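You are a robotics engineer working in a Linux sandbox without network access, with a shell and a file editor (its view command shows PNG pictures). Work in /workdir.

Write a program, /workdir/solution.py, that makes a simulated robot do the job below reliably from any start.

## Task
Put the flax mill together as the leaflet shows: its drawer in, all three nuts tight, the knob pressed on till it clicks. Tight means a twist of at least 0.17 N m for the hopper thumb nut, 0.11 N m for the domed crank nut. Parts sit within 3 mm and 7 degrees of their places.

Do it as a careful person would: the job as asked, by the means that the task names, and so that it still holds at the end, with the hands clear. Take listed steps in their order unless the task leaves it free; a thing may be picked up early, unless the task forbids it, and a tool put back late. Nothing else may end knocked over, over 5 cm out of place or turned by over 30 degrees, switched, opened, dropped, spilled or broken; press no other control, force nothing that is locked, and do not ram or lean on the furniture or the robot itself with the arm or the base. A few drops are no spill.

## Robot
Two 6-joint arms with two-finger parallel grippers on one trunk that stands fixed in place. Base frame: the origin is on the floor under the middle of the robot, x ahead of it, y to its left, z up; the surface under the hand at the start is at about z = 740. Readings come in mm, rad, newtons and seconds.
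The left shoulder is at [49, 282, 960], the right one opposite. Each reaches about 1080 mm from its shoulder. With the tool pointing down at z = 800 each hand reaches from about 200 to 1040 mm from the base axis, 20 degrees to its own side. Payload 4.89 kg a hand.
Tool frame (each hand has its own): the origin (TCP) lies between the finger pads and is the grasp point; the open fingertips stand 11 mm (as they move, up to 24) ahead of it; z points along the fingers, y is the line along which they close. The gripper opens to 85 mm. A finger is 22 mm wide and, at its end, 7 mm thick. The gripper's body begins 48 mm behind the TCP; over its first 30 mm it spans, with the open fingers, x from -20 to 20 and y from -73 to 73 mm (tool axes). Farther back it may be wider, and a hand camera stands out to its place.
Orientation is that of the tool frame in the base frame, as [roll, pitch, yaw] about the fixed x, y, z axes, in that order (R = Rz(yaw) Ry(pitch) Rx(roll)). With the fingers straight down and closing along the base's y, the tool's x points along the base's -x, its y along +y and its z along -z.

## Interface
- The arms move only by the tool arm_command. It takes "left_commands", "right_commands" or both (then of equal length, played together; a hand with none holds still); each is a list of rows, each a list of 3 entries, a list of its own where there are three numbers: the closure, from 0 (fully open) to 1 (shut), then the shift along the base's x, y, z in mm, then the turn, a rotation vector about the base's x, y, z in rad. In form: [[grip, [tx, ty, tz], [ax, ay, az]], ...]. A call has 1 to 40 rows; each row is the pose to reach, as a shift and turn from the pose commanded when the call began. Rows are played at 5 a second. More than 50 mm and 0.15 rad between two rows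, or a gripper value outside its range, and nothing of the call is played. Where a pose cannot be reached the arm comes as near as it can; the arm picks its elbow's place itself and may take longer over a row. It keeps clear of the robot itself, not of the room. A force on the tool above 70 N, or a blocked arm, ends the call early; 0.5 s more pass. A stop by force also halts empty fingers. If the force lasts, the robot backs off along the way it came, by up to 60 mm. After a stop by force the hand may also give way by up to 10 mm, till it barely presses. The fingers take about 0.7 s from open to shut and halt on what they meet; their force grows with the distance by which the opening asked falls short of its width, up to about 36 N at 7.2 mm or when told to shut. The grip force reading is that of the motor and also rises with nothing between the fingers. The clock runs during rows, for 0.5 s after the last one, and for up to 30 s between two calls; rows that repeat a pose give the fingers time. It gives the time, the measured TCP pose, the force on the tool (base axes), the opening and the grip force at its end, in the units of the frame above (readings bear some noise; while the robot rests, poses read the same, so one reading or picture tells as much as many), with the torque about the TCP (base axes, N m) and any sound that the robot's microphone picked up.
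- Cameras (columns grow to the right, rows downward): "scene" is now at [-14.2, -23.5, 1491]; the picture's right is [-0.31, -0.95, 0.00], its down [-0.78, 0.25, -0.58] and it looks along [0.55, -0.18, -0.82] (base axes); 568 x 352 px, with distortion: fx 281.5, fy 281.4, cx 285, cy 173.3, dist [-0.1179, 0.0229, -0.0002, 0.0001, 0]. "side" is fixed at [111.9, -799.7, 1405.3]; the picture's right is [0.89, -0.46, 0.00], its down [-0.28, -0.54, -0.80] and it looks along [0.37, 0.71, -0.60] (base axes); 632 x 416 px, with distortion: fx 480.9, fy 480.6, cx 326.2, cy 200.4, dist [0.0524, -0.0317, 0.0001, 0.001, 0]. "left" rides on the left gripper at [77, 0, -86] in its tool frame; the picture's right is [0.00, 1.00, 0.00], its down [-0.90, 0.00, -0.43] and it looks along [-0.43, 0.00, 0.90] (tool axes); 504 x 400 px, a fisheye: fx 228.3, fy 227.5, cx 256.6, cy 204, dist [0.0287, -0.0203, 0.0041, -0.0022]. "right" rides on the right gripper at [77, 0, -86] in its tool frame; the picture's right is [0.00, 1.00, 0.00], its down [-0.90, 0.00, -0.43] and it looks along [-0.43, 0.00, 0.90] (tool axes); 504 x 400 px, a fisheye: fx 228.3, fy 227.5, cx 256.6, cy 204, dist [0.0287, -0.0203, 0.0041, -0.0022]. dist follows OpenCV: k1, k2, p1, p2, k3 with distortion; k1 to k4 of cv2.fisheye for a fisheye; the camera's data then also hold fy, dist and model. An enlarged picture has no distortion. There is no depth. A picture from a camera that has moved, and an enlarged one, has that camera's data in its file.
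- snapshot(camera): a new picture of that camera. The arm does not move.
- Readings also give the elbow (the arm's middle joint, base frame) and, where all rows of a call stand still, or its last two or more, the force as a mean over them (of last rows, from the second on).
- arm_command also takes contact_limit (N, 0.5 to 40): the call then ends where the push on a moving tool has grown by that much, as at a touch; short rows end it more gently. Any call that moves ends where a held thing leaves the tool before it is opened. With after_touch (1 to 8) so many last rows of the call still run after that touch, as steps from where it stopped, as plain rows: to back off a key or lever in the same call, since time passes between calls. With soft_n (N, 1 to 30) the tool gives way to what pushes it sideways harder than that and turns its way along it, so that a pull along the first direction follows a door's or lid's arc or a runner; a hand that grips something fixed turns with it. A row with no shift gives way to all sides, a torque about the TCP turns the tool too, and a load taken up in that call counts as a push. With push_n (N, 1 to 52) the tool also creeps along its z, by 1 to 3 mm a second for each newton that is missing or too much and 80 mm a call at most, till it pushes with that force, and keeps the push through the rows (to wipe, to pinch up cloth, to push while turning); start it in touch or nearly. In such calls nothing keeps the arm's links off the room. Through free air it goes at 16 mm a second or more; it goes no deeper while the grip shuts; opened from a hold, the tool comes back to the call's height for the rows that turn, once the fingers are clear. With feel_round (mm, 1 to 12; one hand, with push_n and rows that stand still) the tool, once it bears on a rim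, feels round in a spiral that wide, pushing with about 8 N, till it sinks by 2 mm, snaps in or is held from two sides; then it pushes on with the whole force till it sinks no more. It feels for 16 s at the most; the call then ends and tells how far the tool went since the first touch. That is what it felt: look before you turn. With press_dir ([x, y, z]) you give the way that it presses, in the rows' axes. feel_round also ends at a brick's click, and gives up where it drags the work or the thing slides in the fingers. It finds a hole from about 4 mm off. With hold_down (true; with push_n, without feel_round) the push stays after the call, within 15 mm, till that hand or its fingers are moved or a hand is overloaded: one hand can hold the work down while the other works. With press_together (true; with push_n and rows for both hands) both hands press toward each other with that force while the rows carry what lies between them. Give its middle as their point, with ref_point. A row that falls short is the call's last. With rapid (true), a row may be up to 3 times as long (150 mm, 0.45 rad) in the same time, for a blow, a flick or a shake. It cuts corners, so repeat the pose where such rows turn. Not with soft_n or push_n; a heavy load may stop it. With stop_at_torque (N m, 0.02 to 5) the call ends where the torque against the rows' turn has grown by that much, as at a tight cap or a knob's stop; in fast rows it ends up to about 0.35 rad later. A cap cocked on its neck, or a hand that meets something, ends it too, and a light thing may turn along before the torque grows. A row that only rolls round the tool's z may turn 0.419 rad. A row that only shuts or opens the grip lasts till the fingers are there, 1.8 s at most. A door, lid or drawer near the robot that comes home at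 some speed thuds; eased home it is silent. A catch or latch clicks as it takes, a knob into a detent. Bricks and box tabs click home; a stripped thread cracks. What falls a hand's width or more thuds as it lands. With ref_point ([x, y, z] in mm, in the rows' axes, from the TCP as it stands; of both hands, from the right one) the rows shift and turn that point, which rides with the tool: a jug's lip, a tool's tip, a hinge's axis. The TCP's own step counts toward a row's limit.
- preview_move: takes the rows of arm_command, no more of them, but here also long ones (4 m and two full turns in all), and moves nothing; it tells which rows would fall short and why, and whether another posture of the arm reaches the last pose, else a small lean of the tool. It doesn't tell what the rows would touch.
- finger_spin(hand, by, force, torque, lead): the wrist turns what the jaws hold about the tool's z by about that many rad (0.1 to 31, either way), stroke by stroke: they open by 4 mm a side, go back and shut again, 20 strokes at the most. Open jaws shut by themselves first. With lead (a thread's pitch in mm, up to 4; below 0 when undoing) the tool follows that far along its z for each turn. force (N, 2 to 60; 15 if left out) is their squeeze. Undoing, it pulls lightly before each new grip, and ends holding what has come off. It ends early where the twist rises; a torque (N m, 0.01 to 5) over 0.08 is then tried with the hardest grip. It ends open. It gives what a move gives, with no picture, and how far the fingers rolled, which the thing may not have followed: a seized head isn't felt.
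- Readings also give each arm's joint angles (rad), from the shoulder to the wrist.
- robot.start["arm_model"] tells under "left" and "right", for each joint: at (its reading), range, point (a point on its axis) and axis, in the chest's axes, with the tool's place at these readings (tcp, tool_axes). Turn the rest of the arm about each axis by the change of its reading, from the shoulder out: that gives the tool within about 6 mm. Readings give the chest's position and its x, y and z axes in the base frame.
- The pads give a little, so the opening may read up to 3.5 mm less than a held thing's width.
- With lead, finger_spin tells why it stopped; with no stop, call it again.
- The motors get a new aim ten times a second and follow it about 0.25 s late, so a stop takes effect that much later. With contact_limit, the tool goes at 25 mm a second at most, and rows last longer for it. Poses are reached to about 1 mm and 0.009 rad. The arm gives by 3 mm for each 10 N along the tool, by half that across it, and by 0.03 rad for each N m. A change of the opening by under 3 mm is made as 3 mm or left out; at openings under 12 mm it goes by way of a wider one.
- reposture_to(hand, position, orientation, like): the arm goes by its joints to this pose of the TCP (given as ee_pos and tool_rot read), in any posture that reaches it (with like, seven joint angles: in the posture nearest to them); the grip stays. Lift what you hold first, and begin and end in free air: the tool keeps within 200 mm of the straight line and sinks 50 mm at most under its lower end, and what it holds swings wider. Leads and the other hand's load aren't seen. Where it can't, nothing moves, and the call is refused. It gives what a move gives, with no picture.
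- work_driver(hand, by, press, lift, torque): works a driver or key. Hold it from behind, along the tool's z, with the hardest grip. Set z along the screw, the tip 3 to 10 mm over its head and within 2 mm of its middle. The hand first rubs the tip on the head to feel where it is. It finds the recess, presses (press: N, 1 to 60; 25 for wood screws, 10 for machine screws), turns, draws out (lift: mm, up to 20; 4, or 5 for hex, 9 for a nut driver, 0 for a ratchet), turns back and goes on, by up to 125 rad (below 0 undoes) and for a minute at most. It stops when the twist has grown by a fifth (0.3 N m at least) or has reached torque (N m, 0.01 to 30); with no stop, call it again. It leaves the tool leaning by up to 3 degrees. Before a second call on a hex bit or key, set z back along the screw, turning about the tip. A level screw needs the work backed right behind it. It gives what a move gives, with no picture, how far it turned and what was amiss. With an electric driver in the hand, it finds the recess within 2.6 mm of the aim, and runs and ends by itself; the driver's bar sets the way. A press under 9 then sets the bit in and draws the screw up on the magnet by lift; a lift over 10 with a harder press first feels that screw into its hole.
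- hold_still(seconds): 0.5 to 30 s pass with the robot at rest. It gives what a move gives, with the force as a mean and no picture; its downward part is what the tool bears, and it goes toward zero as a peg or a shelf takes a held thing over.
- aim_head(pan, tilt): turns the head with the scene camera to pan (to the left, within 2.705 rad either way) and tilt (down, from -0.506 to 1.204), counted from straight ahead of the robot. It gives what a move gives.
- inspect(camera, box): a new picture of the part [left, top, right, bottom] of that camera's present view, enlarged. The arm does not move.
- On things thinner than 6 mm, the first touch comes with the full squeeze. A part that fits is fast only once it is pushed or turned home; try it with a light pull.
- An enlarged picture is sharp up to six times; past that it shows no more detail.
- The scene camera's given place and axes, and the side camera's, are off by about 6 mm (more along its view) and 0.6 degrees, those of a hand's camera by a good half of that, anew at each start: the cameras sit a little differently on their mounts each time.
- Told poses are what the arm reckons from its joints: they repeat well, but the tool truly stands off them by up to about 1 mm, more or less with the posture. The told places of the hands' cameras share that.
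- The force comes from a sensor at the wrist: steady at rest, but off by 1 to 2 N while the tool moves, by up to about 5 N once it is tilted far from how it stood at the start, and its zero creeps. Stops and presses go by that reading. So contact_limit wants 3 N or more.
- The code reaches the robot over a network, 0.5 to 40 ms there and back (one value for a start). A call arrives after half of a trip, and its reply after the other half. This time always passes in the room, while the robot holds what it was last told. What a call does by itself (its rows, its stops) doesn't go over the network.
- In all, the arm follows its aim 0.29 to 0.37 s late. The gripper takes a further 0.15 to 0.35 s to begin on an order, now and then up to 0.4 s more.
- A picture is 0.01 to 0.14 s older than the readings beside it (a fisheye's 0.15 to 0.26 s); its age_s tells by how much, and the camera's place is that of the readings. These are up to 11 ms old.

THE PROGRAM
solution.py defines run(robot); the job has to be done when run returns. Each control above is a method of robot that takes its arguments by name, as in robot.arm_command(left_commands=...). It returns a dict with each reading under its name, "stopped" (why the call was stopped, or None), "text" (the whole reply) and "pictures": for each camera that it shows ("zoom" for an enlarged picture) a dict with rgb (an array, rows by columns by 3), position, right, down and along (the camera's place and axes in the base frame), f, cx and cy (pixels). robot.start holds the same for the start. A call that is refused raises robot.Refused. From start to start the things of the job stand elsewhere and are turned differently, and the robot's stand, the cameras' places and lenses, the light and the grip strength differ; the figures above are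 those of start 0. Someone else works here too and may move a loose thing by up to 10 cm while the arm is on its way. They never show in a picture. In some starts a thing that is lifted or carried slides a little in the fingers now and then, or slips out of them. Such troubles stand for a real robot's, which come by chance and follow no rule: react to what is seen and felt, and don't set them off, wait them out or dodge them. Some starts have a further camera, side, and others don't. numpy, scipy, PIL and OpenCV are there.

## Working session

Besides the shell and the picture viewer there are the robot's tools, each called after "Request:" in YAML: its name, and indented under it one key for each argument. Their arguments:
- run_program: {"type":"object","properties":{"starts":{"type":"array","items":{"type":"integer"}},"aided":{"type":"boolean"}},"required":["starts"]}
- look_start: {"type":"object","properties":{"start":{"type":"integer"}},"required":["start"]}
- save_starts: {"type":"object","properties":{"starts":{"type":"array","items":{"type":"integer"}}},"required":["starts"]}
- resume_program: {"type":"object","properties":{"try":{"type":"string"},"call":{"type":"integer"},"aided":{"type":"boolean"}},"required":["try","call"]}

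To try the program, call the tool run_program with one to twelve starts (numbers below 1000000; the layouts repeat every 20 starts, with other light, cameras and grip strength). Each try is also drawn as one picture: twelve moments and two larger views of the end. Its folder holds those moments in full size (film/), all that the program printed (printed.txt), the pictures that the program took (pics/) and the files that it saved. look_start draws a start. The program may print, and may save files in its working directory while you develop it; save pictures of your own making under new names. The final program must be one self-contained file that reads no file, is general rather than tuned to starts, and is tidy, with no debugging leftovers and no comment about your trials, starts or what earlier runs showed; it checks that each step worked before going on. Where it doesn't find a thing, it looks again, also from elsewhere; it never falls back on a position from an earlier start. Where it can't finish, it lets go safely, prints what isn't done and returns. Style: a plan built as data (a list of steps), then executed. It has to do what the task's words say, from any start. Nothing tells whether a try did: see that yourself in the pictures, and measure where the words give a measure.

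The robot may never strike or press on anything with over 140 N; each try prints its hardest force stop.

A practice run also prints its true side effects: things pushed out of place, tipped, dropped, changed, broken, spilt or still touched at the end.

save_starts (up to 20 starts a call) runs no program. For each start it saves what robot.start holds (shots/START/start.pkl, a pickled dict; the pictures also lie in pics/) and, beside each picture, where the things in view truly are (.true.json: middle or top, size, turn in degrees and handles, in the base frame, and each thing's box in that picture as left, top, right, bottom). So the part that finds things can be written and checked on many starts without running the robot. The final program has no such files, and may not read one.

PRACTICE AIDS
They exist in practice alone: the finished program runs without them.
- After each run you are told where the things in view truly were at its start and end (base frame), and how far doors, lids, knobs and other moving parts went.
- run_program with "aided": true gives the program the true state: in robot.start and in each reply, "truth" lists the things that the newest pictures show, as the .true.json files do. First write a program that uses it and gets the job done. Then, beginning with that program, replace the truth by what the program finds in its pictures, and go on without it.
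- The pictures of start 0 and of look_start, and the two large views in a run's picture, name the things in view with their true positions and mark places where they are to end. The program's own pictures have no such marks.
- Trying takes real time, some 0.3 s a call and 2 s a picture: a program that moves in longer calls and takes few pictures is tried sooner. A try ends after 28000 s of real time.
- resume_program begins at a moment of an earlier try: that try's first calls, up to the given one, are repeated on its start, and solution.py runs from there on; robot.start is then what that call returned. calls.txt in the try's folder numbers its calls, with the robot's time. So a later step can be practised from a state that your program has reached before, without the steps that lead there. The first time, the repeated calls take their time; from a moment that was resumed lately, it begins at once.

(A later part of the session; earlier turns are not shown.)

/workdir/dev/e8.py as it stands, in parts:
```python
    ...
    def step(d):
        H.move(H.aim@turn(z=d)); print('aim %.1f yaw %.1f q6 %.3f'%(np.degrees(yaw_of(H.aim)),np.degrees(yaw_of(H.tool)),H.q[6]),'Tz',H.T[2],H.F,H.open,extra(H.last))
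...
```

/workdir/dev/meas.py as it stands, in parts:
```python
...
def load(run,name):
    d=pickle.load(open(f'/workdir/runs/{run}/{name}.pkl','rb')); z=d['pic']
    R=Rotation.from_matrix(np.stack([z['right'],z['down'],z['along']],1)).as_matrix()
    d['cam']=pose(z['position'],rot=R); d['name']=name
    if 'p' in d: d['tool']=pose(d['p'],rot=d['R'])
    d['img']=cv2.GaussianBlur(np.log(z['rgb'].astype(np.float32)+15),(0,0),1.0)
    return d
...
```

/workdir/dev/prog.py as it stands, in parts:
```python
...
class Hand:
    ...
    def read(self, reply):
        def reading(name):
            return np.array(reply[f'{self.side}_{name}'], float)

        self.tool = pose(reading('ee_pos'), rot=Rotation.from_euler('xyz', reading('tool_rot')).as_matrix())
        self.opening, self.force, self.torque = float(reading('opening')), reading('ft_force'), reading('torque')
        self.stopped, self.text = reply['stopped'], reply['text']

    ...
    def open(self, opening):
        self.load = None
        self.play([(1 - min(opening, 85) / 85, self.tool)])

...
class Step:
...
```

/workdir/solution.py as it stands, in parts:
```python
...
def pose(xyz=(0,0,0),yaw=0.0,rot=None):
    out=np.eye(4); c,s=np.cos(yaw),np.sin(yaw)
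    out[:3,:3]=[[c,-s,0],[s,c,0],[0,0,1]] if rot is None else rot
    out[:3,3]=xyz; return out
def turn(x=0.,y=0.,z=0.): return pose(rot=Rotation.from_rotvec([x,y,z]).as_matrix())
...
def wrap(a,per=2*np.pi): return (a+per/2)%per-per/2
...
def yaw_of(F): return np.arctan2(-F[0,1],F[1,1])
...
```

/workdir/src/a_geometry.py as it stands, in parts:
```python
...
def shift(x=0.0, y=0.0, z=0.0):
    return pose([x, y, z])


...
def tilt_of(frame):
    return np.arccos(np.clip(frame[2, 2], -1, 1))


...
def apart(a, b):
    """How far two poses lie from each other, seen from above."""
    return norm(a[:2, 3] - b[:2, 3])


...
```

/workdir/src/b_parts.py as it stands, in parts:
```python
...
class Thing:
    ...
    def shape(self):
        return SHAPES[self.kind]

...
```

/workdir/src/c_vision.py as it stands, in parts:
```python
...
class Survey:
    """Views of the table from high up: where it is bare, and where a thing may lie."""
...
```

```bash
cd /workdir && cat src/f_job.py; cat dev/off.py
```

```text
# ---------------------------------------------------------------- the assembly

@dataclass(frozen=True)
class Seat:
    """Where a part goes: its place in the body's frame, the part that takes it, and how far
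    above that place it may first touch."""
    place: tuple
    host: str
    lead: float


class Job(Bench):

    def get_bearings(self):
        """Finds the body, calibrates both cameras on it, tells its front from its back, finds the rest."""
        self.body.frame = None
        views = self.overlook()
        if not self.find_mill(views):
            views += self.overlook(640, 170)
            if not self.find_mill(views):
                raise Trouble('the body is not to be seen')
        front, back = sum(self.set_up_camera(hand) for hand in self.hands)
        if abs(front - back) < 0.1:
            raise Trouble('the slot is not to be seen')
        self.body.frame = self.body.frame @ turn(z=pi * (back > front))
        self.look_round(views)

    def fetch(self, thing, goal, merit=lambda hand, hold: 0):
        """Picks a thing up with a hand that also reaches the goal; gives that hand."""
        for _ in range(5):
            if thing.frame is None:
                raise Trouble(f'the {thing.kind} is not to be seen')
            hand = self.hand_for(thing.middle, goal)
            if max(hand.distance(thing.middle), hand.distance(goal)) > hand.REACH:
                self.move_aside(thing, self.body.middle)
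            elif self.pick(hand, thing, lambda hold: merit(hand, hold)):
                return hand
        raise Trouble(f'the {thing.kind} could not be picked up')

    def keep_clear(self):
        """The room that loose things must stay out of: the drawer's way in, and the body's way back."""
        if self.things['drawer'].fitted:
            return []
        frames = [self.body.frame @ shift(y=y) for y in np.linspace(0, self.setback(), 3)]
        return [(LANE, frames[-1])] + [(self.body.shape, frame) for frame in frames if self.setback()]

    def move_aside(self, thing, near):
        hand = self.hand_for(thing.middle)
        if self.pick(hand, thing):
            self.put_down(hand, near, self.keep_clear())

    # ---- the drawer

    def setback(self):
        """How far the body has to go backward for the drawer to come in past the leaflet."""
        leaflet = [(self.leaflet.shape, self.leaflet.frame)] if self.leaflet.frame is not None else []
        for back in range(0, 181, 5):
            frame = self.body.frame @ shift(y=back)
            if clearance([(LANE, frame)], leaflet) > (12 if back else 5) and apply(frame, [0, -133, 0])[0] > 240:
                return back
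        raise Trouble('there is no room for the drawer in front of the body')

    def make_room(self):
        drawer = self.things['drawer']
        for _ in range(12):
            room = self.keep_clear()
            in_the_way = [t for t in self.loose() if t.frame is not None
                          and clearance([(t.shape, t.frame)], room[t is drawer:]) < 6]
            if in_the_way:
                thing = max(in_the_way, key=lambda t: t.top)
                self.move_aside(thing, thing.middle)
            elif self.setback():
                self.draw_body_back()
            else:
                return
        raise Trouble('the way to the slot stays blocked')

    def draw_body_back(self):
        """Takes the body by the wall of its pocket and slides it backward."""
        hand = self.use(self.hand_for(self.body.middle))
        grasp = self.grasp_for(hand, self.body)
        if not grasp:
            raise Trouble('there is no room for the fingers at the body')
        offside = inv(self.body.frame) @ grasp[0]
        self.travel(hand, self.above(hand, grasp[0]), grasp[1])
        self.sight_mill(hand)
        goal = self.body.frame @ shift(y=self.setback()) @ offside
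        hand.move(shift(z=18) @ self.body.frame @ offside)
        self.grab(hand, self.body, self.body.frame @ offside)
        hand.move(goal, contact_limit=25)
        self.release(hand, 8)
        hand.move(self.above(hand, hand.tool), rest=2)
        self.sight_mill(hand)

    def slide_in(self, name):
        drawer, mouth = self.things[name], shift(y=-52 - 92, z=12.8)
        self.make_room()

        def merit(hand, hold):
            tool = self.body.frame @ shift(y=-4) @ mouth @ inv(hold)
            fits = hand.can_turn_to(tool) and clearance(hand.bodies(tool, 70), self.bodies(drawer)) > 4
            return 6 * (hold[0, 1] < 0) if fits else -np.inf

        hand = self.fetch(drawer, (self.body.frame @ mouth)[:3, 3], merit)
        self.inspect_host(hand, self.body, self.body.frame @ shift(y=-4) @ mouth)
        for x, z in ((0, 0), (0, 1.2), (0, -1), (1.2, 0), (-1.2, 0), (0, 2.4)):
            def tool(y):
                return self.body.frame @ shift(x, y, z) @ mouth @ inv(hand.hold)

            if not x and not z:
                hand.move(shift(z=95) @ tool(-5))
                hand.move(shift(z=45) @ tool(-5))
                if hand.move(tool(-7), contact_limit=5, rest=2):
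                    raise Trouble('something lies in front of the slot')
            self.sight_load(hand)
            self.close_in(hand, tool(-1.5), self.body.frame[:3, 1])
            hand.move(tool(56), contact_limit=6)
            if (inv(self.body.frame @ mouth) @ drawer.frame)[1, 3] > 45:
                break
            hand.move(tool(-7), rest=2)
        else:
            raise Trouble('the drawer does not go into the slot')
        self.release(hand, 14)
        drawer.fitted = True
        drawer.frame = self.body.frame @ shift(y=(inv(self.body.frame) @ drawer.frame)[1, 3], z=12)

    def push_home(self, name):
        drawer, hand = self.things[name], self.use(self.hand_for(self.things[name].middle))
        if not apart(hand.tool, drawer.frame) < 30:
            hand = self.use(self.hand_for(drawer.middle))

        def tools(y):
            return [self.body.frame @ pose([0, y - 28 - 11, 24 + fingertip(0)], yaw) @ DOWN for yaw in (-pi / 2, pi / 2)]

        start = (inv(self.body.frame) @ drawer.frame)[1, 3] - 7
        k = max((0, 1), key=lambda k: 9 * hand.can_turn_to(tools(start)[k])
                + clearance(hand.bodies(tools(start)[k], 0), self.bodies(), 5) + k / 2)
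        self.travel(hand, self.above(hand, tools(start)[k]), rest=0)
        hand.open(0)
        hand.move(shift(z=25) @ tools(start)[k])
        if hand.move(tools(start)[k], contact_limit=5):
            raise Trouble('something lies in front of the drawer')
        hand.move(tools(-52 + 3)[k], contact_limit=5)
        drawer.frame = self.body.frame @ shift(y=min((inv(self.body.frame) @ hand.tool)[1, 3] + 39, -52), z=12)
        hand.move(shift(*-5 * self.body.frame[:3, 1]) @ hand.tool, self.above(hand, tools(-80)[k]), rest=2)
        hand.open(60)
        view = self.sight_mill(hand)
        home = self.body.frame @ shift(y=-52, z=12)
        drawer.frame = match([view], drawer.shape, drawer.frame, 6, 0, self.bodies(drawer))[1]
        if (inv(home) @ drawer.frame)[1, 3] < -1.8:
            raise Trouble('the drawer is not home yet')
        drawer.frame = home

    # ---- parts that go on from above

    def close_in(self, hand, tool, along):
        """Comes up to a pose in short steps along a direction, till the hand is on the line."""
        for back in (3.6, 2.4, 1.2, 0):
            hand.move(shift(*-back * along) @ tool)
            if norm(np.cross((tool - hand.tool)[:3, 3], along)) < 0.25:
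                return

    def inspect_host(self, hand, host, seat):
        """Brings the load over its seat, a little to one side, and measures the mill and the host."""
        hover = self.above(hand, seat @ inv(hand.hold))
        rest = self.bodies(host)

        def outlook(offset):
            tool = hover @ shift(*offset)
            if clearance(hand.bodies(tool), self.bodies()) < 8 or not hand.can_turn_to(tool):
                return -1
            eye, own = (tool @ LENS)[:3, 3], hand.bodies(tool)
            points = apply(host.frame, host.shape.edges(apply(inv(host.frame), eye))[0][:, 0])
            seen = visible(points, eye, [(host.shape, host.frame), own[0], own[2], *rest])
            return seen.sum() * (1 - norm(offset) / 400)

        offsets = [(-35, 0), (-35, 45), (-35, -45), (0, 60), (0, -60), (-80, 0), (30, 0), (0, 0)]
        self.travel(hand, hover @ shift(*max(offsets, key=outlook)))
        view = self.sight_mill(hand)
        rest = self.bodies(host)
        if host is self.body:
            self.mill_is_at(refine([view], host.shape, host.frame, (1, 1, 0, 0, 0, 0.02), FINE, rest))
            return
        view = hand.look(apply(host.frame, [0, 0, host.shape.high[2] - 10]) if host.kind != 'crank' else host.middle,
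                         host.shape.radius + 10)
        frame = match([view], host.shape, host.frame, 2, 0.5 if host.kind == 'spindle' else 0.3, rest)[1]
        host.frame = refine([view], host.shape, frame, HOST_PLAY[host.kind], FINE, rest)

    def seats(self, thing, seat):
        """The upright poses in which a part may sit on its seat."""
        host, period = self.things[seat.host], thing.shape.period
        place = apply(self.body.frame, seat.place)
        if thing.kind == 'knob':
            place = apply(host.frame, [CRANK_ARM, 0, 25]) - [0, 0, seat.lead]
        elif host is not self.body:
            place[:2] = apply(host.frame, [0, 0, host.shape.high[2]])[:2]
        if thing.kind == 'spindle':
            return [pose(place, self.toward_blocker() + k * period) for k in range(4)]
        if thing.kind == 'crank':
            return [pose(place, self.toward_blocker() + wrap(yaw_of(host.frame) - self.toward_blocker(), pi / 2))]
        return [pose(place, yaw_of(self.body.frame) + yaw) for yaw in np.arange(0, 2 * pi - 0.01, period or pi / 12)]

    def put_on(self, name, seat, keep=False):
        thing, host = self.things[name], self.things[seat.host]

        def rating(hand, hold, frame):
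            tool = frame @ inv(hold)
            if not hand.can_turn_to(tool):
                return -np.inf
            gap = clearance(hand.bodies(tool, GRIPS[thing.kind].width + 10), self.bodies(thing, host), 6)
            return gap - 0.5 * abs(hand.wrist(tool) - (hand.wrist(hand.tool) if hand.load else 0))

        def merit(hand, hold):
            return max(rating(hand, hold, frame) for frame in self.seats(thing, seat)) if thing.shape.period else 0

        hand = self.fetch(thing, self.seats(thing, seat)[0][:3, 3], merit)
        if keep:
            start = self.stroke(hand, thing, self.seats(thing, seat)[0])[0]
            chosen = min(self.seats(thing, seat), key=lambda f: abs(hand.wrist(f @ inv(hand.hold)) - start + 0.15))
        else:
            chosen = max(self.seats(thing, seat), key=lambda frame: rating(hand, hand.hold, frame))
        for attempt in range(3):
            self.inspect_host(hand, host, chosen)
            chosen = min(self.seats(thing, seat), key=lambda frame: abs(wrap(yaw_of(frame) - yaw_of(chosen))))
            if self.lower(hand, chosen, seat.lead):
                break
        else:
            raise Trouble(f'the {name} does not go down to its place')
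        thing.fitted = True
        if not keep:
            self.release(hand)
            thing.frame = chosen

    def lower(self, hand, goal, lead):
        """Lowers the load onto its seat; tells whether it got all the way down."""
        def tool(z):
            return shift(z=z) @ goal @ inv(hand.hold)

        hand.move(shift(z=max(0, (hand.tool - tool(0))[2, 3] - 2)) @ tool(0), tool(lead + 9), rest=2)
        self.sight_load(hand)
        self.close_in(hand, tool(lead + 2), np.array([0, 0, -1.0]))
        hand.move(tool(lead + 1), tool(-3), contact_limit=5)
        return (hand.load.frame - goal)[2, 3] < 2

    # ---- nuts

    def blocker(self):
        """The hand that holds the crank still while the other one turns the domed nut."""
        nut = self.things['domed nut']
        place = self.body.middle if nut.frame is None or nut.fitted else nut.middle
        holder = [hand for hand in self.hands if hand.load is nut]
        return self.other(holder[0] if holder else self.hand_for(place, self.body.middle))

    def toward_blocker(self):
        x, y = self.blocker().base - self.body.frame[:2, 3]
        return np.arctan2(y, x)

    def fork(self):
        """The tool pose at which open fingers stand on both sides of the crank's end."""
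        frame = pose(apply(self.body.frame, [0, 0, 146]), yaw_of(self.things['crank'].frame) + pi)
        return frame @ shift(-66) @ DOWN @ turn(y=-0.68) @ shift(z=-23)

    def stroke(self, hand, nut, frame):
        """The wrist angles from which and to which a hand can turn a nut clockwise without touching."""
        grip = GRIPS[nut.kind]
        tool = shift(*frame[:3, 3]) @ shift(z=-6) @ grip.tools()[0]
        others = self.bodies(nut, self.things['spindle' if nut.kind == 'domed nut' else 'body'])
        if nut.kind == 'domed nut':
            others = self.other(hand).bodies(self.fork(), 36) + self.bodies(*self.fitted())
        wrists = np.arange(-hand.WRIST_RANGE + 0.1, hand.WRIST_RANGE - 0.05, 0.06)
        free = [clearance(hand.bodies(turn_about(tool, w - hand.wrist(tool)), grip.width + 8), others, 4) > 1.5
                for w in wrists]
        bounds = np.flatnonzero(np.diff(np.r_[0, free, 0])).reshape(-1, 2)
        first, last = max(bounds, key=lambda b: b[1] - b[0], default=(0, 0))
        if last - first < 12:
            raise Trouble(f'there is no room to turn the {nut.kind}')
        return wrists[last - 1], wrists[first]

    def tighten(self, name, twist):
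        nut = self.things[name]
        hand = next((h for h in self.hands if h.load is nut), None) or self.retake(nut)
        start, end = self.stroke(hand, nut, nut.frame)
        blocker = self.other(hand) if nut.kind == 'domed nut' else None
        if blocker:
            self.travel(blocker, self.fork() @ shift(z=-70), 36, rest=0)
            if blocker.move(self.fork(), contact_limit=6):
                raise Trouble('the fingers do not get round the crank')
        Screwing(hand, nut, start, end).run(twist)
        if blocker:
            blocker.move(blocker.tool @ shift(z=-70))
            self.park(blocker)

    def retake(self, thing):
        hand = self.use(self.other(self.blocker()) if thing.kind == 'domed nut' else self.hand_for(thing.middle))
        grasp = self.grasp_for(hand, thing)
        if not grasp:
            raise Trouble(f'there is no room for the fingers at the {thing.kind}')
        offside = inv(thing.frame) @ grasp[0]
        self.travel(hand, self.above(hand, grasp[0]) @ shift(-35), grasp[1])
        self.sight_mill(hand)
        hand.move(self.above(hand, thing.frame @ offside), shift(z=25) @ thing.frame @ offside)
        self.grab(hand, thing, thing.frame @ offside)
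        return hand

    # ---- the knob

    def press_on(self, name):
        knob = self.things[name]
        hand = self.use(min(self.hands, key=lambda h: apart(h.tool, knob.frame)))
        tool = pose(apply(knob.frame, [0, 0, 32.6]) + [0, 0, fingertip(0)], rot=hand.tool[:3, :3])
        hand.move(shift(z=14) @ tool)
        hand.open(0)
        hand.move(shift(z=-20) @ tool, contact_limit=3)
        for _ in range(22):
            hand.rise(-1.5, contact_limit=30)
            if 'heard' in hand.text or hand.force[2] > 32:
                break
        clicked = 'heard' in hand.text
        hand.move(self.above(hand, hand.tool))
        if not clicked:
            raise Trouble('the knob did not click')

    def finish(self):
        for hand in self.hands:
            self.park(hand)


HOST_PLAY = {'spindle': (0.3, 0.3, 0, 0.02, 0.02, 0.1), 'bush': (1, 1, 0, 0, 0, 0), 'crank': (0.7, 0.7, 0.3, 0.03, 0.08, 0.1)}


class Screwing:
    """Turns a nut down its thread, stroke by stroke, about the nut's own axis."""

    PITCH, FREE_TURNS, STIFFNESS = 1.0, 5.6, 0.5

    def __init__(self, hand, nut, start, end):
        self.hand, self.nut, self.start, self.end = hand, nut, start, end
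        self.width = GRIPS[nut.kind].width
        self.shut, self.open = 1 - (self.width - 8) / 85, 1 - (self.width + 7.5) / 85
        self.turned = 0.0

    def roll(self, rows, closure, angle, step):
        """Adds rows that turn the hand clockwise by an angle; shut fingers follow the thread down."""
        n = int(abs(angle) / step) + 1
        for _ in range(n):
            sink = angle / n / (2 * pi) * self.PITCH * (closure == self.shut)
            rows.append((closure, rows[-1][1] @ shift(z=sink) @ turn(z=angle / n)))

    def regrip(self, rows):
        rows.append((self.open, rows[-1][1]))
        self.roll(rows, self.open, self.hand.wrist(rows[-1][1]) - self.start, Hand.ROW_ROLL)
        rows.append((self.shut, rows[-1][1]))

    def left(self, tool):
        return self.hand.wrist(tool) - self.end

    def twist(self):
        return self.hand.torque[2]

    def run(self, twist):
        hand = self.hand
        hand.load = None
        while self.turned < self.FREE_TURNS * 2 * pi - 0.05:
            rows = [(self.shut, hand.tool)]
            while True:
                more = rows[-1:]
                if self.left(more[-1][1]) < 0.3:
                    self.regrip(more)
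                angle = min(self.left(more[-1][1]), self.FREE_TURNS * 2 * pi - self.turned)
                self.roll(more, self.shut, angle, Hand.ROW_ROLL)
                if angle < 0.05 or len(rows) + len(more) - 1 > Hand.ROWS:
                    break
                rows, self.turned = rows + more[1:], self.turned + angle
            if hand.play(rows, stop_at_torque=0.12):
                break
        for _ in range(30):
            rows = [(self.shut, hand.tool)]
            if self.left(hand.tool) < 1.0 or hand.opening > self.width + 3:
                self.regrip(rows)
                hand.play(rows)
                rows = [(self.shut, hand.tool)]
            self.roll(rows, self.shut, self.left(hand.tool) - 0.6, 0.07)
            if hand.play(rows, stop_at_torque=0.07):
                break
        else:
            raise Trouble(f'the {self.nut.kind} does not get tight')
        for _ in range(14):
            hand.play([(1.0, hand.tool)] * 3)
            if self.twist() > twist - 0.015:
                break
            rows = [(1.0, hand.tool)]
            if self.left(hand.tool) < 0.05:
                self.regrip(rows)
            self.roll(rows, 1.0, np.clip((twist - self.twist()) / self.STIFFNESS, 0.04, 0.15), 0.07)
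            hand.play(rows)
        else:
            raise Trouble(f'the {self.nut.kind} does not get tight')
        hand.open(self.width + 9)
        self.nut.frame = shift(z=-6) @ self.nut.frame


@dataclass(frozen=True)
class Step:
    what: str
    action: object
    details: tuple = ()


PLAN = [
    Step('find the parts', Job.get_bearings),
    Step('slide the drawer into its slot', Job.slide_in, ('drawer',)),
    Step('push the drawer home', Job.push_home, ('drawer',)),
    Step('seat the burr ring', Job.put_on, ('ring', Seat((0, 0, 68), 'body', 12))),
    Step('stand the spindle in the ring', Job.put_on, ('spindle', Seat((0, 0, 68), 'body', 22))),
    Step('put the hopper on', Job.put_on, ('hopper', Seat((0, 0, 80), 'body', 92))),
    Step('start the first thumb nut', Job.put_on, ('thumb nut', Seat((STUDS[0], 0, 92), 'body', 7), True)),
    Step('tighten the first thumb nut', Job.tighten, ('thumb nut', 0.27)),
    Step('start the second thumb nut', Job.put_on, ('second thumb nut', Seat((STUDS[1], 0, 92), 'body', 7), True)),
    Step('tighten the second thumb nut', Job.tighten, ('second thumb nut', 0.27)),
    Step('put the flanged bush in', Job.put_on, ('bush', Seat((0, 0, 121), 'spindle', 51))),
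    Step('put the cover on', Job.put_on, ('cover', Seat((0, 0, 132), 'bush', 40))),
    Step('put the spacer collar on', Job.put_on, ('collar', Seat((0, 0, 142), 'spindle', 30))),
    Step('put the crank on', Job.put_on, ('crank', Seat((0, 0, 152.5), 'spindle', 19.5))),
    Step('start the domed nut', Job.put_on, ('domed nut', Seat((0, 0, 168), 'spindle', 4), True)),
    Step('tighten the domed nut', Job.tighten, ('domed nut', 0.2)),
    Step('set the knob on its pin', Job.put_on, ('knob', Seat((CRANK_ARM, 0, 163), 'crank', 14.5))),
    Step('press the knob till it clicks', Job.press_on, ('knob',)),
    Step('take the hands away', Job.finish),
]
ATTEMPTS = 3


def recover(job, step):
    for hand in job.hands:
        if hand.load and not hand.load.fitted:
            job.put_down(hand, hand.load.middle, job.keep_clear())
        elif hand.load:
            job.release(hand)
        hand.move(job.above(hand, hand.tool))
    if step is not PLAN[0]:
        job.look_round()


def run(robot):
    job = Job(robot)
    for k, step in enumerate(PLAN):
        for attempt in range(ATTEMPTS):
            try:
                if attempt:
                    recover(job, step)
                step.action(job, *step.details)
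                print(f'Done: {step.what}.')
                break
            except (Trouble, robot.Refused) as trouble:
                print(f'Trying to {step.what}: {trouble}.')
        else:
            print('Not done: ' + '; '.join(s.what for s in PLAN[k:]) + '.')
            return
import sys,glob,pickle,time,json
sys.path.insert(0,'/workdir/dev')
src=''.join(open(f).read() for f in sorted(glob.glob('/workdir/src/[a-z]_*.py')))
open('/workdir/dev/prog.py','w').write(src)
from prog import *
import prog
from layouts import layout
np.set_printoptions(precision=2,suppress=True,linewidth=170)
NAME={'mill body':'body','meal drawer':'drawer','burr ring':'ring','burr spindle':'spindle','mill hopper':'hopper','flanged bush':'bush','hopper cover':'cover','spacer collar':'collar','mill crank':'crank','hopper thumb nut':'thumb nut','domed crank nut':'domed nut','crank knob':'knob','leaflet':'leaflet'}
OFF={'crank':shift(-35.3),'drawer':shift(y=-32),'leaflet':turn(z=pi/2)@shift(-96.5)}
def tframe(t):
    k=NAME[t['name']]
    return k,pose(t['centre'][:2]+[t['foot_top_z'][0]],np.radians(t['yaw']))@OFF.get(k,np.eye(4))
def truth(s): return [tframe(t) for t in layout(s%20) if t['name'] in NAME]
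def pview(cam,*files):
    ds=[pickle.load(open('/workdir/runs/'+f+'.pkl','rb')) for f in files]; d=ds[0]
    v=View(cam,[d['pic'] for d in ds],[(fingers(round(d.get('open',85))),pose(d['p'],rot=d['R']))]); v.d=d
    return v
def overlay(v,bodies,S=1.0,k=0,others=None):
    p=v.pictures[k]
    im=cv2.resize((255*(p['rgb'][...,::-1]/255.)**0.8).astype(np.uint8),None,fx=S,fy=S,interpolation=cv2.INTER_CUBIC)
    for sh,F in bodies:
        P,_,_=v.edges(sh,F,[b for b in (bodies if others is None else others) if b[1] is not F]); q=apply(inv(v.frame),P)
        for u in q[:,:2]/q[:,2:]*p['f']+[p['cx'],p['cy']]:
            if abs(u).max()<3000: cv2.circle(im,tuple(int(k) for k in np.round(((u+0.5)*S-0.5)*16)),14,(0,0,255),-1,cv2.LINE_AA,4)
    return im
def sheet(ims,out,cols):
    h=max(i.shape[0] for i in ims); w=max(i.shape[1] for i in ims)
    ims=[np.pad(i,((0,h-i.shape[0]),(0,w-i.shape[1]),(0,0))) for i in ims]
    while len(ims)%cols: ims.append(ims[0]*0)
    cv2.imwrite(out,np.vstack([np.hstack(ims[i:i+cols]) for i in range(0,len(ims),cols)]))
```

```bash
cd /workdir && ls dev runs start0 start0/pics | head -150; cat solution.py | head -60; cat runs/016_start3/calls.txt | head -20; ls runs/016_start3
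```

```text
dev:
b2.py
base.py
cam3R.pkl
e1.py
e10.py
e11.py
e12.py
e13.py
e14.py
e15.py
e2.py
e3.py
e4.py
e5.py
e6.py
e7.py
e8.py
e9.py
layouts.py
m1.py
m2.py
m3.py
m4.py
m5.py
m6.pkl
m6.py
m7.py
m8.pkl
m8.py
m9.py
meas.py
mont.py
off.py
pm.py
prog.py
shapes.py
sheet.py
t1.py
t2.py
t3.py
t4.py
t5.py

runs:
002_start1
003_start1
004_start3
005_start3
006_start3
007_start3
008_start3
009_start3
010_start3
011_start3
012_start3
013_start3
014_start3
015_start3
016_start3
017_start0
017_start10
017_start13
017_start17
017_start19
017_start7

start0:
pics

start0/pics:
000_left.json
000_left.png
000_right.json
000_right.png
000_scene.json
000_scene.png
000_side.json
000_side.png
import numpy as np, cv2, json, time, pickle
from scipy.spatial.transform import Rotation
from PIL import Image
np.set_printoptions(precision=2,suppress=True,linewidth=170)
inv=np.linalg.inv
def pose(xyz=(0,0,0),yaw=0.0,rot=None):
    out=np.eye(4); c,s=np.cos(yaw),np.sin(yaw)
    out[:3,:3]=[[c,-s,0],[s,c,0],[0,0,1]] if rot is None else rot
    out[:3,3]=xyz; return out
def turn(x=0.,y=0.,z=0.): return pose(rot=Rotation.from_rotvec([x,y,z]).as_matrix())
def apply(F,P): return np.asarray(P,float)@F[:3,:3].T+F[:3,3]
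DOWN=turn(y=np.pi)
def down(p,yaw): return pose(p,yaw)@DOWN
def wrap(a,per=2*np.pi): return (a+per/2)%per-per/2
def tip(w): return 24.4-57.15+np.sqrt(57.15**2-(w/2-5.5)**2)
def lift(F,dz): return pose([0,0,dz])@F
NOM=pose([76.7,0,-86.7],rot=Rotation.from_euler('xyz',[-0.445,0,np.pi/2]).as_matrix())
TRUTH={}
def note(r):
    t=r.get('truth') or []
    if isinstance(t,dict): t=t.get('things',t)
    for k in set(x['name'] for x in t): TRUTH[k]=[x for x in t if x['name']==k]
def tpose(name,i=0):
    t=TRUTH[name][i]; return pose(t['centre'][:2]+[t['foot_top_z'][0]],np.radians(t['yaw']))
def yaw_of(F): return np.arctan2(-F[0,1],F[1,1])
def extra(r): return [l for l in r['text'].split('\n') if not l.startswith(('left_','right_','chest','head','clock','left j','right j','truth'))]
class Hand:
    def __init__(s,robot,side):
        s.r=robot; s.side=side; s.take(robot.start); s.aim=s.tool.copy(); s.grip=float(np.clip(1-s.open/85,0,1)); s.n=0
        if robot.start[side+'_grasp_force']>20: s.grip=1.0
    def take(s,r):
        s.last=r; g=lambda k:np.array(r[s.side+'_'+k],float)
        s.tool=pose(g('ee_pos'),rot=Rotation.from_euler('xyz',g('tool_rot')).as_matrix())
        s.q=g('joint angles'); s.open=float(g('opening')); s.F=g('ft_force'); s.T=g('torque'); s.G=float(g('grasp_force'))
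    def show(s,tag): print('%-12s t=%.1f'%(tag,s.last['clock']),s.tool[:3,3],'yaw %.1f'%np.degrees(yaw_of(s.tool)),'tilt',(s.tool[:2,2]*57.3),'open',s.open,'G',s.G,'F',s.F,'T',s.T,extra(s.last))
    def move(s,*poses,w=None,grip=None,step=48,rstep=0.145,hold=0,tag=None,**kw):
        g=(s.grip if grip is None else grip) if w is None else float(np.clip(1-w/85,0,1))
        rows=[]; a=s.aim
        for b in poses or [s.aim]:
            d=b[:3,3]-a[:3,3]; v=Rotation.from_matrix(b[:3,:3]@a[:3,:3].T).as_rotvec()
            n=max(1,int(np.ceil(max(np.linalg.norm(d)/step,np.linalg.norm(v)/rstep))))
            for i in range(1,n+1):
                R=Rotation.from_rotvec(v*i/n).as_matrix()@a[:3,:3]
                rows.append([g,list(a[:3,3]+d*i/n-s.aim[:3,3]),list(Rotation.from_matrix(R@s.aim[:3,:3].T).as_rotvec())])
            a=b
        rows+=[rows[-1]]*hold
        r=s.r.arm_command(**{s.side+'_commands':rows},**kw); s.take(r); s.grip=g
        free=not r['stopped'] and not set(kw)-{'contact_limit','stop_at_torque'} and np.linalg.norm(s.tool[:3,3]-a[:3,3])<6
        s.aim=a.copy() if free else s.tool.copy()
        if tag: s.show(tag)
        return r
    def yaw_near(s,yaw,per,p):
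        y0=yaw_of(s.tool); return y0+wrap(yaw-y0,per) if per<6 else yaw
    def over(s,F,z=960,**kw):
        a=s.aim.copy(); a[2,3]=max(a[2,3],z); b=F.copy(); b[2,3]=max(z,F[2,3])
        m=down((a[:3,3]+b[:3,3])/2,(yaw_of(a)+yaw_of(b))/2)
        s.move(a,m,**kw); return s.move(b,F,**kw)
    def settle(s,F,**kw):
        s.aim=s.aim.copy(); e=s.aim[:3,3]-s.tool[:3,3]; G=F.copy(); G[:2,3]+=e[:2]
        r=s.move(G,**kw); return r
1 1.5 s arm_command
2 4.0 s arm_command
3 6.5 s arm_command
4 9.2 s arm_command
5 11.3 s arm_command
6 11.4 s inspect
7 12.8 s arm_command
8 14.9 s arm_command
9 17.0 s arm_command
10 17.9 s arm_command
11 17.9 s inspect
12 21.1 s arm_command
13 21.1 s inspect
14 22.6 s arm_command
15 23.6 s arm_command
16 25.1 s arm_command
17 27.5 s arm_command
18 30.3 s arm_command
19 30.3 s inspect
20 31.8 s arm_command
a.pkl
a.png
b.pkl
b.png
c.pkl
c.png
calls.txt
d.pkl
d.png
e.pkl
e.png
film
film.png
pics
printed.txt
solution.py
```

View /workdir/start0/pics/000_scene.png

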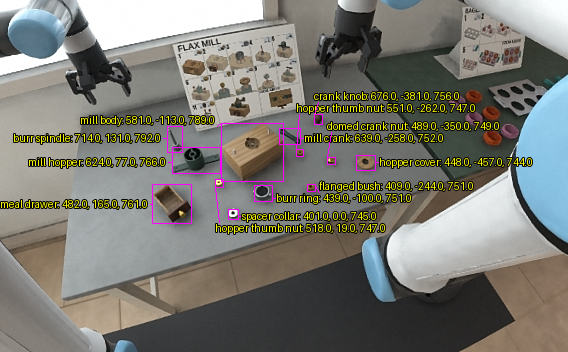

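```bash
cd /workdir && ls runs/016_start3/pics runs/016_start3/film; cat runs/016_start3/pics/*zoom.json | head -c 1500; echo; tail -30 runs/016_start3/printed.txt; cat dev/layouts.py; nproc; free -g; df -h /workdir | tail -1
```

```text
runs/016_start3/film:
00_274s.png
01_274s.png
02_289s.png
03_289s.png
04_304s.png
05_304s.png
06_321s.png
07_321s.png
08_339s.png
09_339s.png
10_346s.png
11_346s.png

runs/016_start3/pics:
250_zoom.json
250_zoom.png
265_zoom.json
265_zoom.png
268_zoom.json
268_zoom.png
280_zoom.json
280_zoom.png
283_zoom.json
283_zoom.png
{"position": [486.3, -128.3, 1066.1], "right": [0.0078, 1.0, 0.0004], "down": [0.9042, -0.0073, 0.4272], "along": [0.4272, -0.003, -0.9042], "f": 741.1, "cx": 254.2, "cy": 117.8, "age_s": 0.186}{"position": [488.6, -92.4, 1030.1], "right": [0.5459, 0.8379, -0.0011], "down": [0.7563, -0.4922, 0.4309], "along": [0.3604, -0.2361, -0.9024], "f": 741.1, "cx": 254.2, "cy": 117.8, "age_s": 0.176}{"position": [488.8, -91.1, 1063.3], "right": [0.5456, 0.8381, 0.0007], "down": [0.7579, -0.4936, 0.4266], "along": [0.3579, -0.2322, -0.9044], "f": 741.1, "cx": 254.2, "cy": 117.8, "age_s": 0.186}{"position": [491.8, -87.4, 1033.4], "right": [0.545, 0.8384, -0.002], "down": [0.757, -0.491, 0.4312], "along": [0.3605, -0.2365, -0.9023], "f": 741.1, "cx": 254.2, "cy": 117.8, "age_s": 0.18}{"position": [490.7, -89.1, 1074.5], "right": [0.545, 0.8384, 0.0061], "down": [0.7562, -0.4947, 0.4283], "along": [0.3621, -0.2288, -0.9036], "f": 741.1, "cx": 254.2, "cy": 117.8, "age_s": 0.178}
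       knob [554.0, -131.0, 910.0] y161 t8 z[891.0, 929.0] | crank [575.0, -100.0, 901.0] y-123 t8 z[882.0, 920.0]
touch        t=320.9 [ 552.8 -133.1  950. ] yaw -33.1 tilt [-0.24  0.05] open 0.0 G 36.5 F [ 0.5 -0.8  0.4] T [ 0.07  0.04 -0.01] ["stopped in row 1 (right hand): the force on the tool changed by as much as was asked; the commanded pose now lies on the row's line, as far along as the tool got"]
[ 553.  -132.8  949.5] [-0.3 -1.2  2.1] []
[ 553. -133.  949.] [-0.4 -1.2  3.2] []
[ 552.9 -133.4  948.2] [-0.6 -1.9  5.1] []
[ 553.  -133.2  947.8] [-1.5 -2.9  5.9] []
[ 553.1 -133.7  947. ] [-1.1 -2.1  7.3] []
[ 553.4 -133.3  946.6] [-1.6 -2.7  7.9] []
[ 553.7 -133.5  946.2] [-1.  -2.6  9.5] []
[ 553.2 -133.6  945.3] [-2.  -4.5 12.3] []
[ 553.5 -134.1  944.8] [-2.3 -3.1 12.2] []
[ 552.8 -133.7  944.2] [-2.4 -4.3 14.7] []
[ 552.4 -134.9  943.5] [-3.9 -6.5 15.4] ['heard: snap']
       knob [555.0, -132.0, 903.0] y161 t12 z[883.0, 922.0] | crank [575.0, -101.0, 898.0] y-123 t13 z[876.0, 921.0]
up           t=331.8 [ 552.5 -133.3  976.2] yaw -33.1 tilt [-0.16  0.07] open 0.0 G 35.9 F [ 0.2 -0.3 -1.1] T [ 0.05 -0.01 -0.02] []
       knob [555.0, -131.0, 909.0] y161 t8 z[890.0, 927.0] | crank [575.0, -100.0, 901.0] y-123 t8 z[882.0, 920.0]
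grip         t=336.8 [ 555.6 -130.9  931.3] yaw -33.1 tilt [ 0.08 -0.09] open 28.3 G 44.9 F [-0.5 -0.9 -0.2] T [ 0.03 -0.06  0.01] []
[ 555.5 -131.   933. ] [-0.1 -0.2 -1.4] []
[ 555.7 -130.9  934.7] [ 0.1 -0.3 -1.4] []
[ 555.5 -130.9  936.5] [ 0.5  0.7 -2.2] []
[ 555.6 -130.6  938. ] [ 0.2  0.8 -3. ] []
[ 555.8 -130.3  940.9] [ 0.9  0.4 -2.7] []
[ 555.8 -130.1  942.2] [ 0.6  0.4 -3.2] []
[ 555.9 -130.2  944.4] [-0.3  0.4 -3.4] []
[ 556.  -130.2  946.5] [ 0.2  0.5 -3.2] []
       knob [555.0, -130.0, 924.0] y161 t1 z[907.0, 941.0] | crank [575.0, -100.0, 912.0] y-124 t1 z[898.0, 925.0]
       knob [555.0, -131.0, 912.0] y161 t5 z[895.0, 930.0] | crank [575.0, -100.0, 903.0] y-124 t5 z[886.0, 919.0]
import json,glob,pickle,sys
import numpy as np, cv2
def layout(s):
    th={}
    for f in sorted(glob.glob(f'/workdir/shots/{s}/pics/*.true.json')):
        for t in json.load(open(f))['things']:
            th[(t['name'],tuple(t['centre']))]=t
    return [th[k] for k in sorted(th)]
if __name__=='__main__':
    sizes={}
    im=np.full((4*400,5*400,3),255,np.uint8)
    for s in range(20):
        L=layout(s); sub=np.full((400,400,3),255,np.uint8)
        f=lambda p:(int(200-p[1]*0.38),int(395-(p[0]-100)*0.42*0.905))
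        for t in L:
            sizes.setdefault(t['name'],set()).add((tuple(t['size']),tuple(t['foot_top_z'])))
            a=np.radians(t['yaw']); R=np.array([[np.cos(a),-np.sin(a)],[np.sin(a),np.cos(a)]])
            c=np.array(t['centre'][:2]); h=np.array(t['size'][:2])/2
            P=[c+R@(h*np.array(k)) for k in[(1,1),(1,-1),(-1,-1),(-1,1)]]
            cv2.polylines(sub,[np.array([f(p) for p in P])],True,(0,0,0))
            cv2.putText(sub,t['name'].split()[-1][:4],f(c),0,0.35,(200,0,0))
            if t['name']=='mill body':
                P=[c+R@np.array(k) for k in[(34,-52),(34,-180),(-34,-180),(-34,-52)]]
                cv2.polylines(sub,[np.array([f(p) for p in P])],True,(0,0,255))
        cv2.putText(sub,str(s)+' n=%d'%len(L),(5,20),0,0.6,(0,0,0)); cv2.rectangle(sub,(0,0),(399,399),(128,128,128))
        im[(s//5)*400:(s//5+1)*400,(s%5)*400:(s%5+1)*400]=sub
    cv2.imwrite('/workdir/pics/layouts.png',im)
    for k,v in sizes.items(): print(k,v)
2
               total        used        free      shared  buff/cache   available
Mem:               3           0           3           0           0           3
Swap:              0           0           0
/dev/vda        252G  2.0G   80G   3% /
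```

```bash
cd /workdir && python3 -c "
import pickle
d=pickle.load(open('shots/3/start.pkl','rb'))
print(d.keys()); print(d['text'][:3000]); print({k:(v.shape if hasattr(v,'shape') else v) for k,v in d['pictures']['left'].items()})
"; ls shots; ls -la runs/017_start0 | head -40
```

```text
dict_keys(['stopped', 'text', 'clock', 'left_ee_pos', 'left_tool_rot', 'left_ft_force', 'left_torque', 'left_opening', 'left_grasp_force', 'left_joint angles', 'left_elbow', 'right_ee_pos', 'right_tool_rot', 'right_ft_force', 'right_torque', 'right_opening', 'right_grasp_force', 'right_joint angles', 'right_elbow', 'chest position', 'chest axes', 'head pan, tilt', 'pictures', 'arm_model'])
clock: 0.0
left_ee_pos: [556.9, 61.3, 1029.3]
left_tool_rot: [3.142, 0.0, -3.142]
left_ft_force: [0.0, 0.0, 0.0]
left_torque: [0.0, 0.0, 0.0]
left_opening: 85.0
left_grasp_force: 0.1
left_joint angles: [0.405, 0.283, 0.0, 1.538, 1.819, 1.571, 0.405]
left_elbow: [165.9, 366.9, 1367.9]
right_ee_pos: [583.2, -456.6, 1115.6]
right_tool_rot: [3.141, 0.0, 3.141]
right_ft_force: [0.0, 0.0, 0.0]
right_torque: [0.0, 0.0, 0.0]
right_opening: 85.0
right_grasp_force: 0.0
right_joint angles: [-0.328, 0.038, 0.0, 1.602, 1.641, 1.571, -0.328]
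right_elbow: [77.0, -419.0, 1384.9]
chest position: [0.0, -0.1, 960.0]
chest axes: [[1.0, 0.0, 0.0], [0.0, 1.0, 0.0], [0.0, 0.0, 1.0]]
head pan, tilt: [-0.112, 0.941]
{'position': (3,), 'right': (3,), 'down': (3,), 'along': (3,), 'f': 228.3, 'cx': 256.6, 'cy': 204.0, 'fy': 227.5, 'dist': (4,), 'model': 'fisheye', 'age_s': 0.233, 'rgb': (400, 504, 3)}
0
1
10
11
12
13
14
15
16
17
18
19
2
3
4
5
6
7
8
9
total 13164
drwxr-xr-x  4 agent agent    4096 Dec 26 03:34 .
drwxr-xr-x 23 agent agent    4096 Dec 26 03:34 ..
-rw-r--r--  1 agent agent     528 Jan  1  1970 calls.txt
drwxr-xr-x  2 agent agent    4096 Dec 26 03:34 film
-rw-r--r--  1 agent agent 1188177 Jan  1  1970 film.png
-rw-r--r--  1 agent agent  764582 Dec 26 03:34 left_cal0.pkl
-rw-r--r--  1 agent agent  764582 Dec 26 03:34 left_cal1.pkl
-rw-r--r--  1 agent agent  764582 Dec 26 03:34 left_cal2.pkl
-rw-r--r--  1 agent agent  764461 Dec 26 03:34 left_tile0.pkl
-rw-r--r--  1 agent agent  764461 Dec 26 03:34 left_tile1.pkl
-rw-r--r--  1 agent agent  764461 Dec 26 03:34 left_tile2.pkl
-rw-r--r--  1 agent agent  764461 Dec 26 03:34 left_tile3.pkl
-rw-r--r--  1 agent agent  764461 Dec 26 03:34 left_wide.pkl
drwxr-xr-x  2 agent agent    4096 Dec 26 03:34 pics
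-rw-r--r--  1 agent agent     257 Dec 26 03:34 printed.txt
-rw-r--r--  1 agent agent  764583 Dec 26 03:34 right_cal0.pkl
-rw-r--r--  1 agent agent  764583 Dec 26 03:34 right_cal1.pkl
-rw-r--r--  1 agent agent  764583 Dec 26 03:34 right_cal2.pkl
-rw-r--r--  1 agent agent  764462 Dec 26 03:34 right_tile0.pkl
-rw-r--r--  1 agent agent  764462 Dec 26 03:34 right_tile1.pkl
-rw-r--r--  1 agent agent  764462 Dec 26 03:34 right_tile2.pkl
-rw-r--r--  1 agent agent  764462 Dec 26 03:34 right_tile3.pkl
-rw-r--r--  1 agent agent  764462 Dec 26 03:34 right_wide.pkl
-rw-r--r--  1 agent agent    5074 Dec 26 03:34 solution.py
```

```bash
cd /workdir && cat > dev/tail.py <<'EOF'


# ================================================================ DEV TAIL
import pickle, time, base64, zlib, traceback, sys
np.set_printoptions(precision=1, suppress=True, linewidth=200)
RESUME = None
STOP_AFTER = None
_NAME = {'mill body': 'body', 'meal drawer': 'drawer', 'burr ring': 'ring', 'burr spindle': 'spindle', 'mill hopper': 'hopper', 'flanged bush': 'bush', 'hopper cover': 'cover', 'spacer collar': 'collar', 'mill crank': 'crank', 'hopper thumb nut': 'thumb nut', 'domed crank nut': 'domed nut', 'crank knob': 'knob', 'leaflet': 'leaflet'}
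_OFF = {'crank': shift(-35.3), 'drawer': shift(y=-32), 'leaflet': turn(z=pi / 2) @ shift(-96.5)}
_LOG, _CALLS, _JOB, _TRUTH = [], [], [], {}


def _log(*a):
    _LOG.append(' '.join(str(x) for x in a))


def _fmt(F):
    return 'None' if F is None else '%s y%.1f t%.1f' % (F[:3, 3], np.degrees(yaw_of(F)), np.degrees(tilt_of(F)))


def _state(job, full=False):
    names = {id(t): n for n, t in job.things.items()}
    s = {'things': {n: {k: v for k, v in vars(t).items()} for n, t in job.things.items()}, 'hands': []}
    for h in job.hands:
        d = {k: v for k, v in vars(h).items() if k not in ('robot', 'lens', 'camera', 'load', 'text', 'arm')}
        d.update(_load=names.get(id(h.load)), _cam=dict(vars(h.camera)))
        s['hands'].append(d)
    s['job'] = {k: v for k, v in vars(job).items() if k not in ('hands', 'things', 'leaflet', 'body', 'survey', 'robot')}
    if full and job.survey is not None:
        s['inland'] = np.minimum(job.survey.inland, 255).astype(np.uint8)
    return pickle.loads(pickle.dumps(s))


def _restore(job, s, readings=False):
    for n, d in s['things'].items():
        vars(job.things[n]).update(d)
    for h, d in zip(job.hands, s['hands']):
        vars(h).update({k: v for k, v in d.items() if k[0] != '_' and (readings or k not in ('tool', 'opening', 'force', 'torque'))})
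        h.load = job.things.get(d['_load'])
        vars(h.camera).update(d['_cam'])
    vars(job).update(s['job'])
    if 'inland' in s:
        job.survey = Survey.__new__(Survey)
        job.survey.inland = s['inland'].astype(float)


def _vs(thing):
    if thing.frame is None:
        return thing.kind + ' None'
    out = '%s %s' % (thing.kind, _fmt(thing.frame))
    ts = _TRUTH.get(thing.kind)
    if ts:
        Fs = [(pose(t['centre'][:2] + [t['foot_top_z'][0]], np.radians(t['yaw'])) @ _OFF.get(thing.kind, np.eye(4)), t) for t in ts[1]]
        F, t = min(Fs, key=lambda f: apart(f[0], thing.frame))
        per = thing.shape.period
        out += ' ERR %s y%.1f tt%s%s' % ((thing.frame - F)[:3, 3], np.degrees(wrap(yaw_of(thing.frame) - yaw_of(F), per)) if per else 0, t.get('tilt'), '' if ts[0] == _REC[0].n else ' (old)')
    return out


class _Recorder:
    def __init__(s, robot, first):
        s._r, s.start, s.Refused, s.n, s.cpu = robot, robot.start, robot.Refused, first, time.process_time()
        s.clock = robot.start['clock']

    def __getattr__(s, name):
        def call(**kw):
            s.n += 1
            where = '>'.join(f.name for f in traceback.extract_stack()[:-1] if f.name not in ('call', 'run', 'w', 'play', '<module>', '<listcomp>', '<genexpr>', 'pictures', 'act', 'carry_out') and f.filename == _FILE)
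            state = _state(_JOB[0]) if name == 'inspect' else None
            cpu = time.process_time() - s.cpu
            try:
                r = getattr(s._r, name)(**kw)
            except s.Refused as e:
                _log('#%d' % s.n, where, 'REFUSED', e)
                s.n -= 1
                raise
            s.cpu = time.process_time()
            s.clock = r.get('clock', s.clock)
            light = {k: v for k, v in r.items() if k not in ('pictures', 'text', 'arm_model')}
            light['pictures'] = {c: {k: v for k, v in p.items() if k != 'rgb'} for c, p in (r.get('pictures') or {}).items()}
            _CALLS.append((s.n, name, where, kw, light, state))
            t = r.get('truth') or []
            t = t.get('things', t) if isinstance(t, dict) else t
            if name == 'inspect':
                for k in set(x['name'] for x in t if x['name'] in _NAME):
                    _TRUTH[_NAME[k]] = (s.n, [x for x in t if x['name'] == k])
            line = '#%d t%.0f%s %s' % (s.n, s.clock, ' cpu%.0f' % cpu if cpu > 3 else '', where)
            if name == 'inspect':
                _log(line, 'PIC', kw['camera'][0], kw['box'])
                return r
            for side in ('left', 'right'):
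                if side + '_commands' in kw or kw.get('hand') == side:
                    T = pose(r[side + '_ee_pos'], rot=Rotation.from_euler('xyz', r[side + '_tool_rot']).as_matrix())
                    line += ' %s%d %s y%.0f o%.1f F%s T%s' % (side[0].upper(), len(kw.get(side + '_commands', [])), T[:3, 3], np.degrees(yaw_of(T)), r[side + '_opening'], np.array(r[side + '_ft_force']), np.array2string(np.array(r[side + '_torque']), precision=2))
            line += ''.join(' %s=%s' % (k[:7], v) for k, v in kw.items() if not k.endswith('_commands'))
            extra = [l for l in r['text'].split('\n') if l and not l.startswith(('left_', 'right_', 'chest', 'head ', 'clock', 'truth'))]
            _log(line, ' | '.join(extra).replace('the force on the tool changed by as much as was asked', 'TOUCH').replace("; the commanded pose now lies on the row's line, as far along as the tool got", '')[:260])
            return r
        return call


_REC, _FILE = [], _log.__code__.co_filename


def _after(cls, name, what):
    if not hasattr(cls, name):
        return
    f = getattr(cls, name)

    def w(self, *a, **k):
        r = f(self, *a, **k)
        _log('   =', name, what(self, r, *a))
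        return r
    setattr(cls, name, w)


def _scored(name):
    f = globals()[name]

    def w(*a, **k):
        r = f(*a, **k)
        if len(a[0]) == 1 and len(a[0][0].pictures) == 1:
            _log('     ', name, next((n for n, s in SHAPES.items() if s is a[1]), 'mill'), '%.2f' % r[0], 'moved', (r[1] - a[2])[:3, 3])
        return r
    globals()[name] = w


_scored('match')
_after(Bench, 'sight', lambda s, r, h, t, *a: '%s %s' % (r, _vs(t)))
_after(Bench, 'sight_mill', lambda s, r, *a: _vs(s.body))
_after(Bench, 'sight_load', lambda s, r, h, *a: 'slid %s %s' % (np.round(r, 1) if r is not None else r, _vs(h.load)))
_after(Bench, 'pick', lambda s, r, h, t, *a: '%s score %.2f %s' % (r, h.hold_score, _vs(t)))
_after(Bench, 'set_up_camera', lambda s, r, h: '%s mount %s %s %s' % (np.round(100 * r), h.camera.mount[:3, 3], Rotation.from_matrix(h.camera.mount[:3, :3]).as_rotvec(degrees=True), _vs(s.body)))
_after(Bench, 'look_round', lambda s, r, *a: '\n' + '\n'.join('        ' + _vs(t) for t in s.things.values()))
_after(Job, 'inspect_host', lambda s, r, h, host, *a: _vs(host))


class _Stop(BaseException):
    pass


_run, _Job, _print = run, Job, print


def print(*a):
    _log('PRINT', *a)
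    if not str(a[0]).startswith('Done'):
        _print('#%d' % _REC[0].n, *a)


def run(robot):
    global PLAN
    resume = pickle.loads(zlib.decompress(base64.b64decode(RESUME))) if RESUME else None
    rec = _Recorder(robot, resume['call'] if resume else 0)
    _REC.append(rec)
    if resume:
        rec.start = dict(resume['start'], **{k: v for k, v in robot.start.items() if k not in ('pictures', 'arm_model')})
    start = {k: v for k, v in rec.start.items() if k != 'pictures'}
    start['pictures'] = {c: dict(p, rgb=np.zeros(p['rgb'].shape, np.uint8)) for c, p in rec.start['pictures'].items() if c in ('left', 'right')}
    init, states, last = Job.__init__, {}, [None]

    def w(self, r):
        init(self, r)
        _JOB.append(self)
        if resume:
            _restore(self, resume['state'])
    Job.__init__ = w

    def wrapped(k, step):
        def act(job, *a):
            if k not in states:
                states[k] = {'call': rec.n, 'state': _state(job, True), 'step': k}
            if STOP_AFTER is not None and k > STOP_AFTER:
                raise _Stop()
            _log('STEP', k, step.what)
            last[0] = k
            return step.action(job, *a)
        return Step(**dict(vars(step), action=act))
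    first = resume['step'] if resume else 0
    PLAN = [wrapped(k, s) if k >= first else Step(**dict(vars(s), action=lambda *a: None)) for k, s in enumerate(PLAN)]
    try:
        _run(rec)
    except _Stop:
        pass
    except Exception:
        _log(traceback.format_exc())
        _print(traceback.format_exc()[-700:])
    finally:
        _print('last step', last[0], 'calls', rec.n, 'clock', rec.clock)
        open('log.txt', 'w').write('\n'.join(_LOG) + '\n')
        open('rec.pkl', 'wb').write(zlib.compress(pickle.dumps({'calls': _CALLS, 'states': states, 'start': start})))
EOF
cat > dev/build.py <<'EOF'
"""build.py [final] [stop=K] [resume=RUN:K]"""
import sys,glob,pickle,zlib,base64
src=''.join(open(f).read() for f in sorted(glob.glob('/workdir/src/[a-z]_*.py')))
opt=dict(a.split('=') if '=' in a else (a,1) for a in sys.argv[1:])
if 'final' not in opt:
    tail=open('/workdir/dev/tail.py').read()
    if 'stop' in opt: tail=tail.replace('STOP_AFTER = None','STOP_AFTER = '+opt['stop'])
    if 'resume' in opt:
        run,k=opt['resume'].split(':')
        d=pickle.loads(zlib.decompress(open(f'/workdir/runs/{run}/rec.pkl','rb').read()))
        s=dict(d['states'][int(k)],start=d['start'])
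        tail=tail.replace('RESUME = None','RESUME = %r'%base64.b64encode(zlib.compress(pickle.dumps(s))).decode())
        print('resume',run,'call',s['call'])
    if 'extra' in opt: tail+=open('/workdir/dev/'+opt['extra']).read()
    src+=tail
compile(src,'solution.py','exec')
open('/workdir/solution.py','w').write(src)
EOF
python3 dev/build.py stop=5 && python3 -c "import solution"
```

```text
(no output)
```

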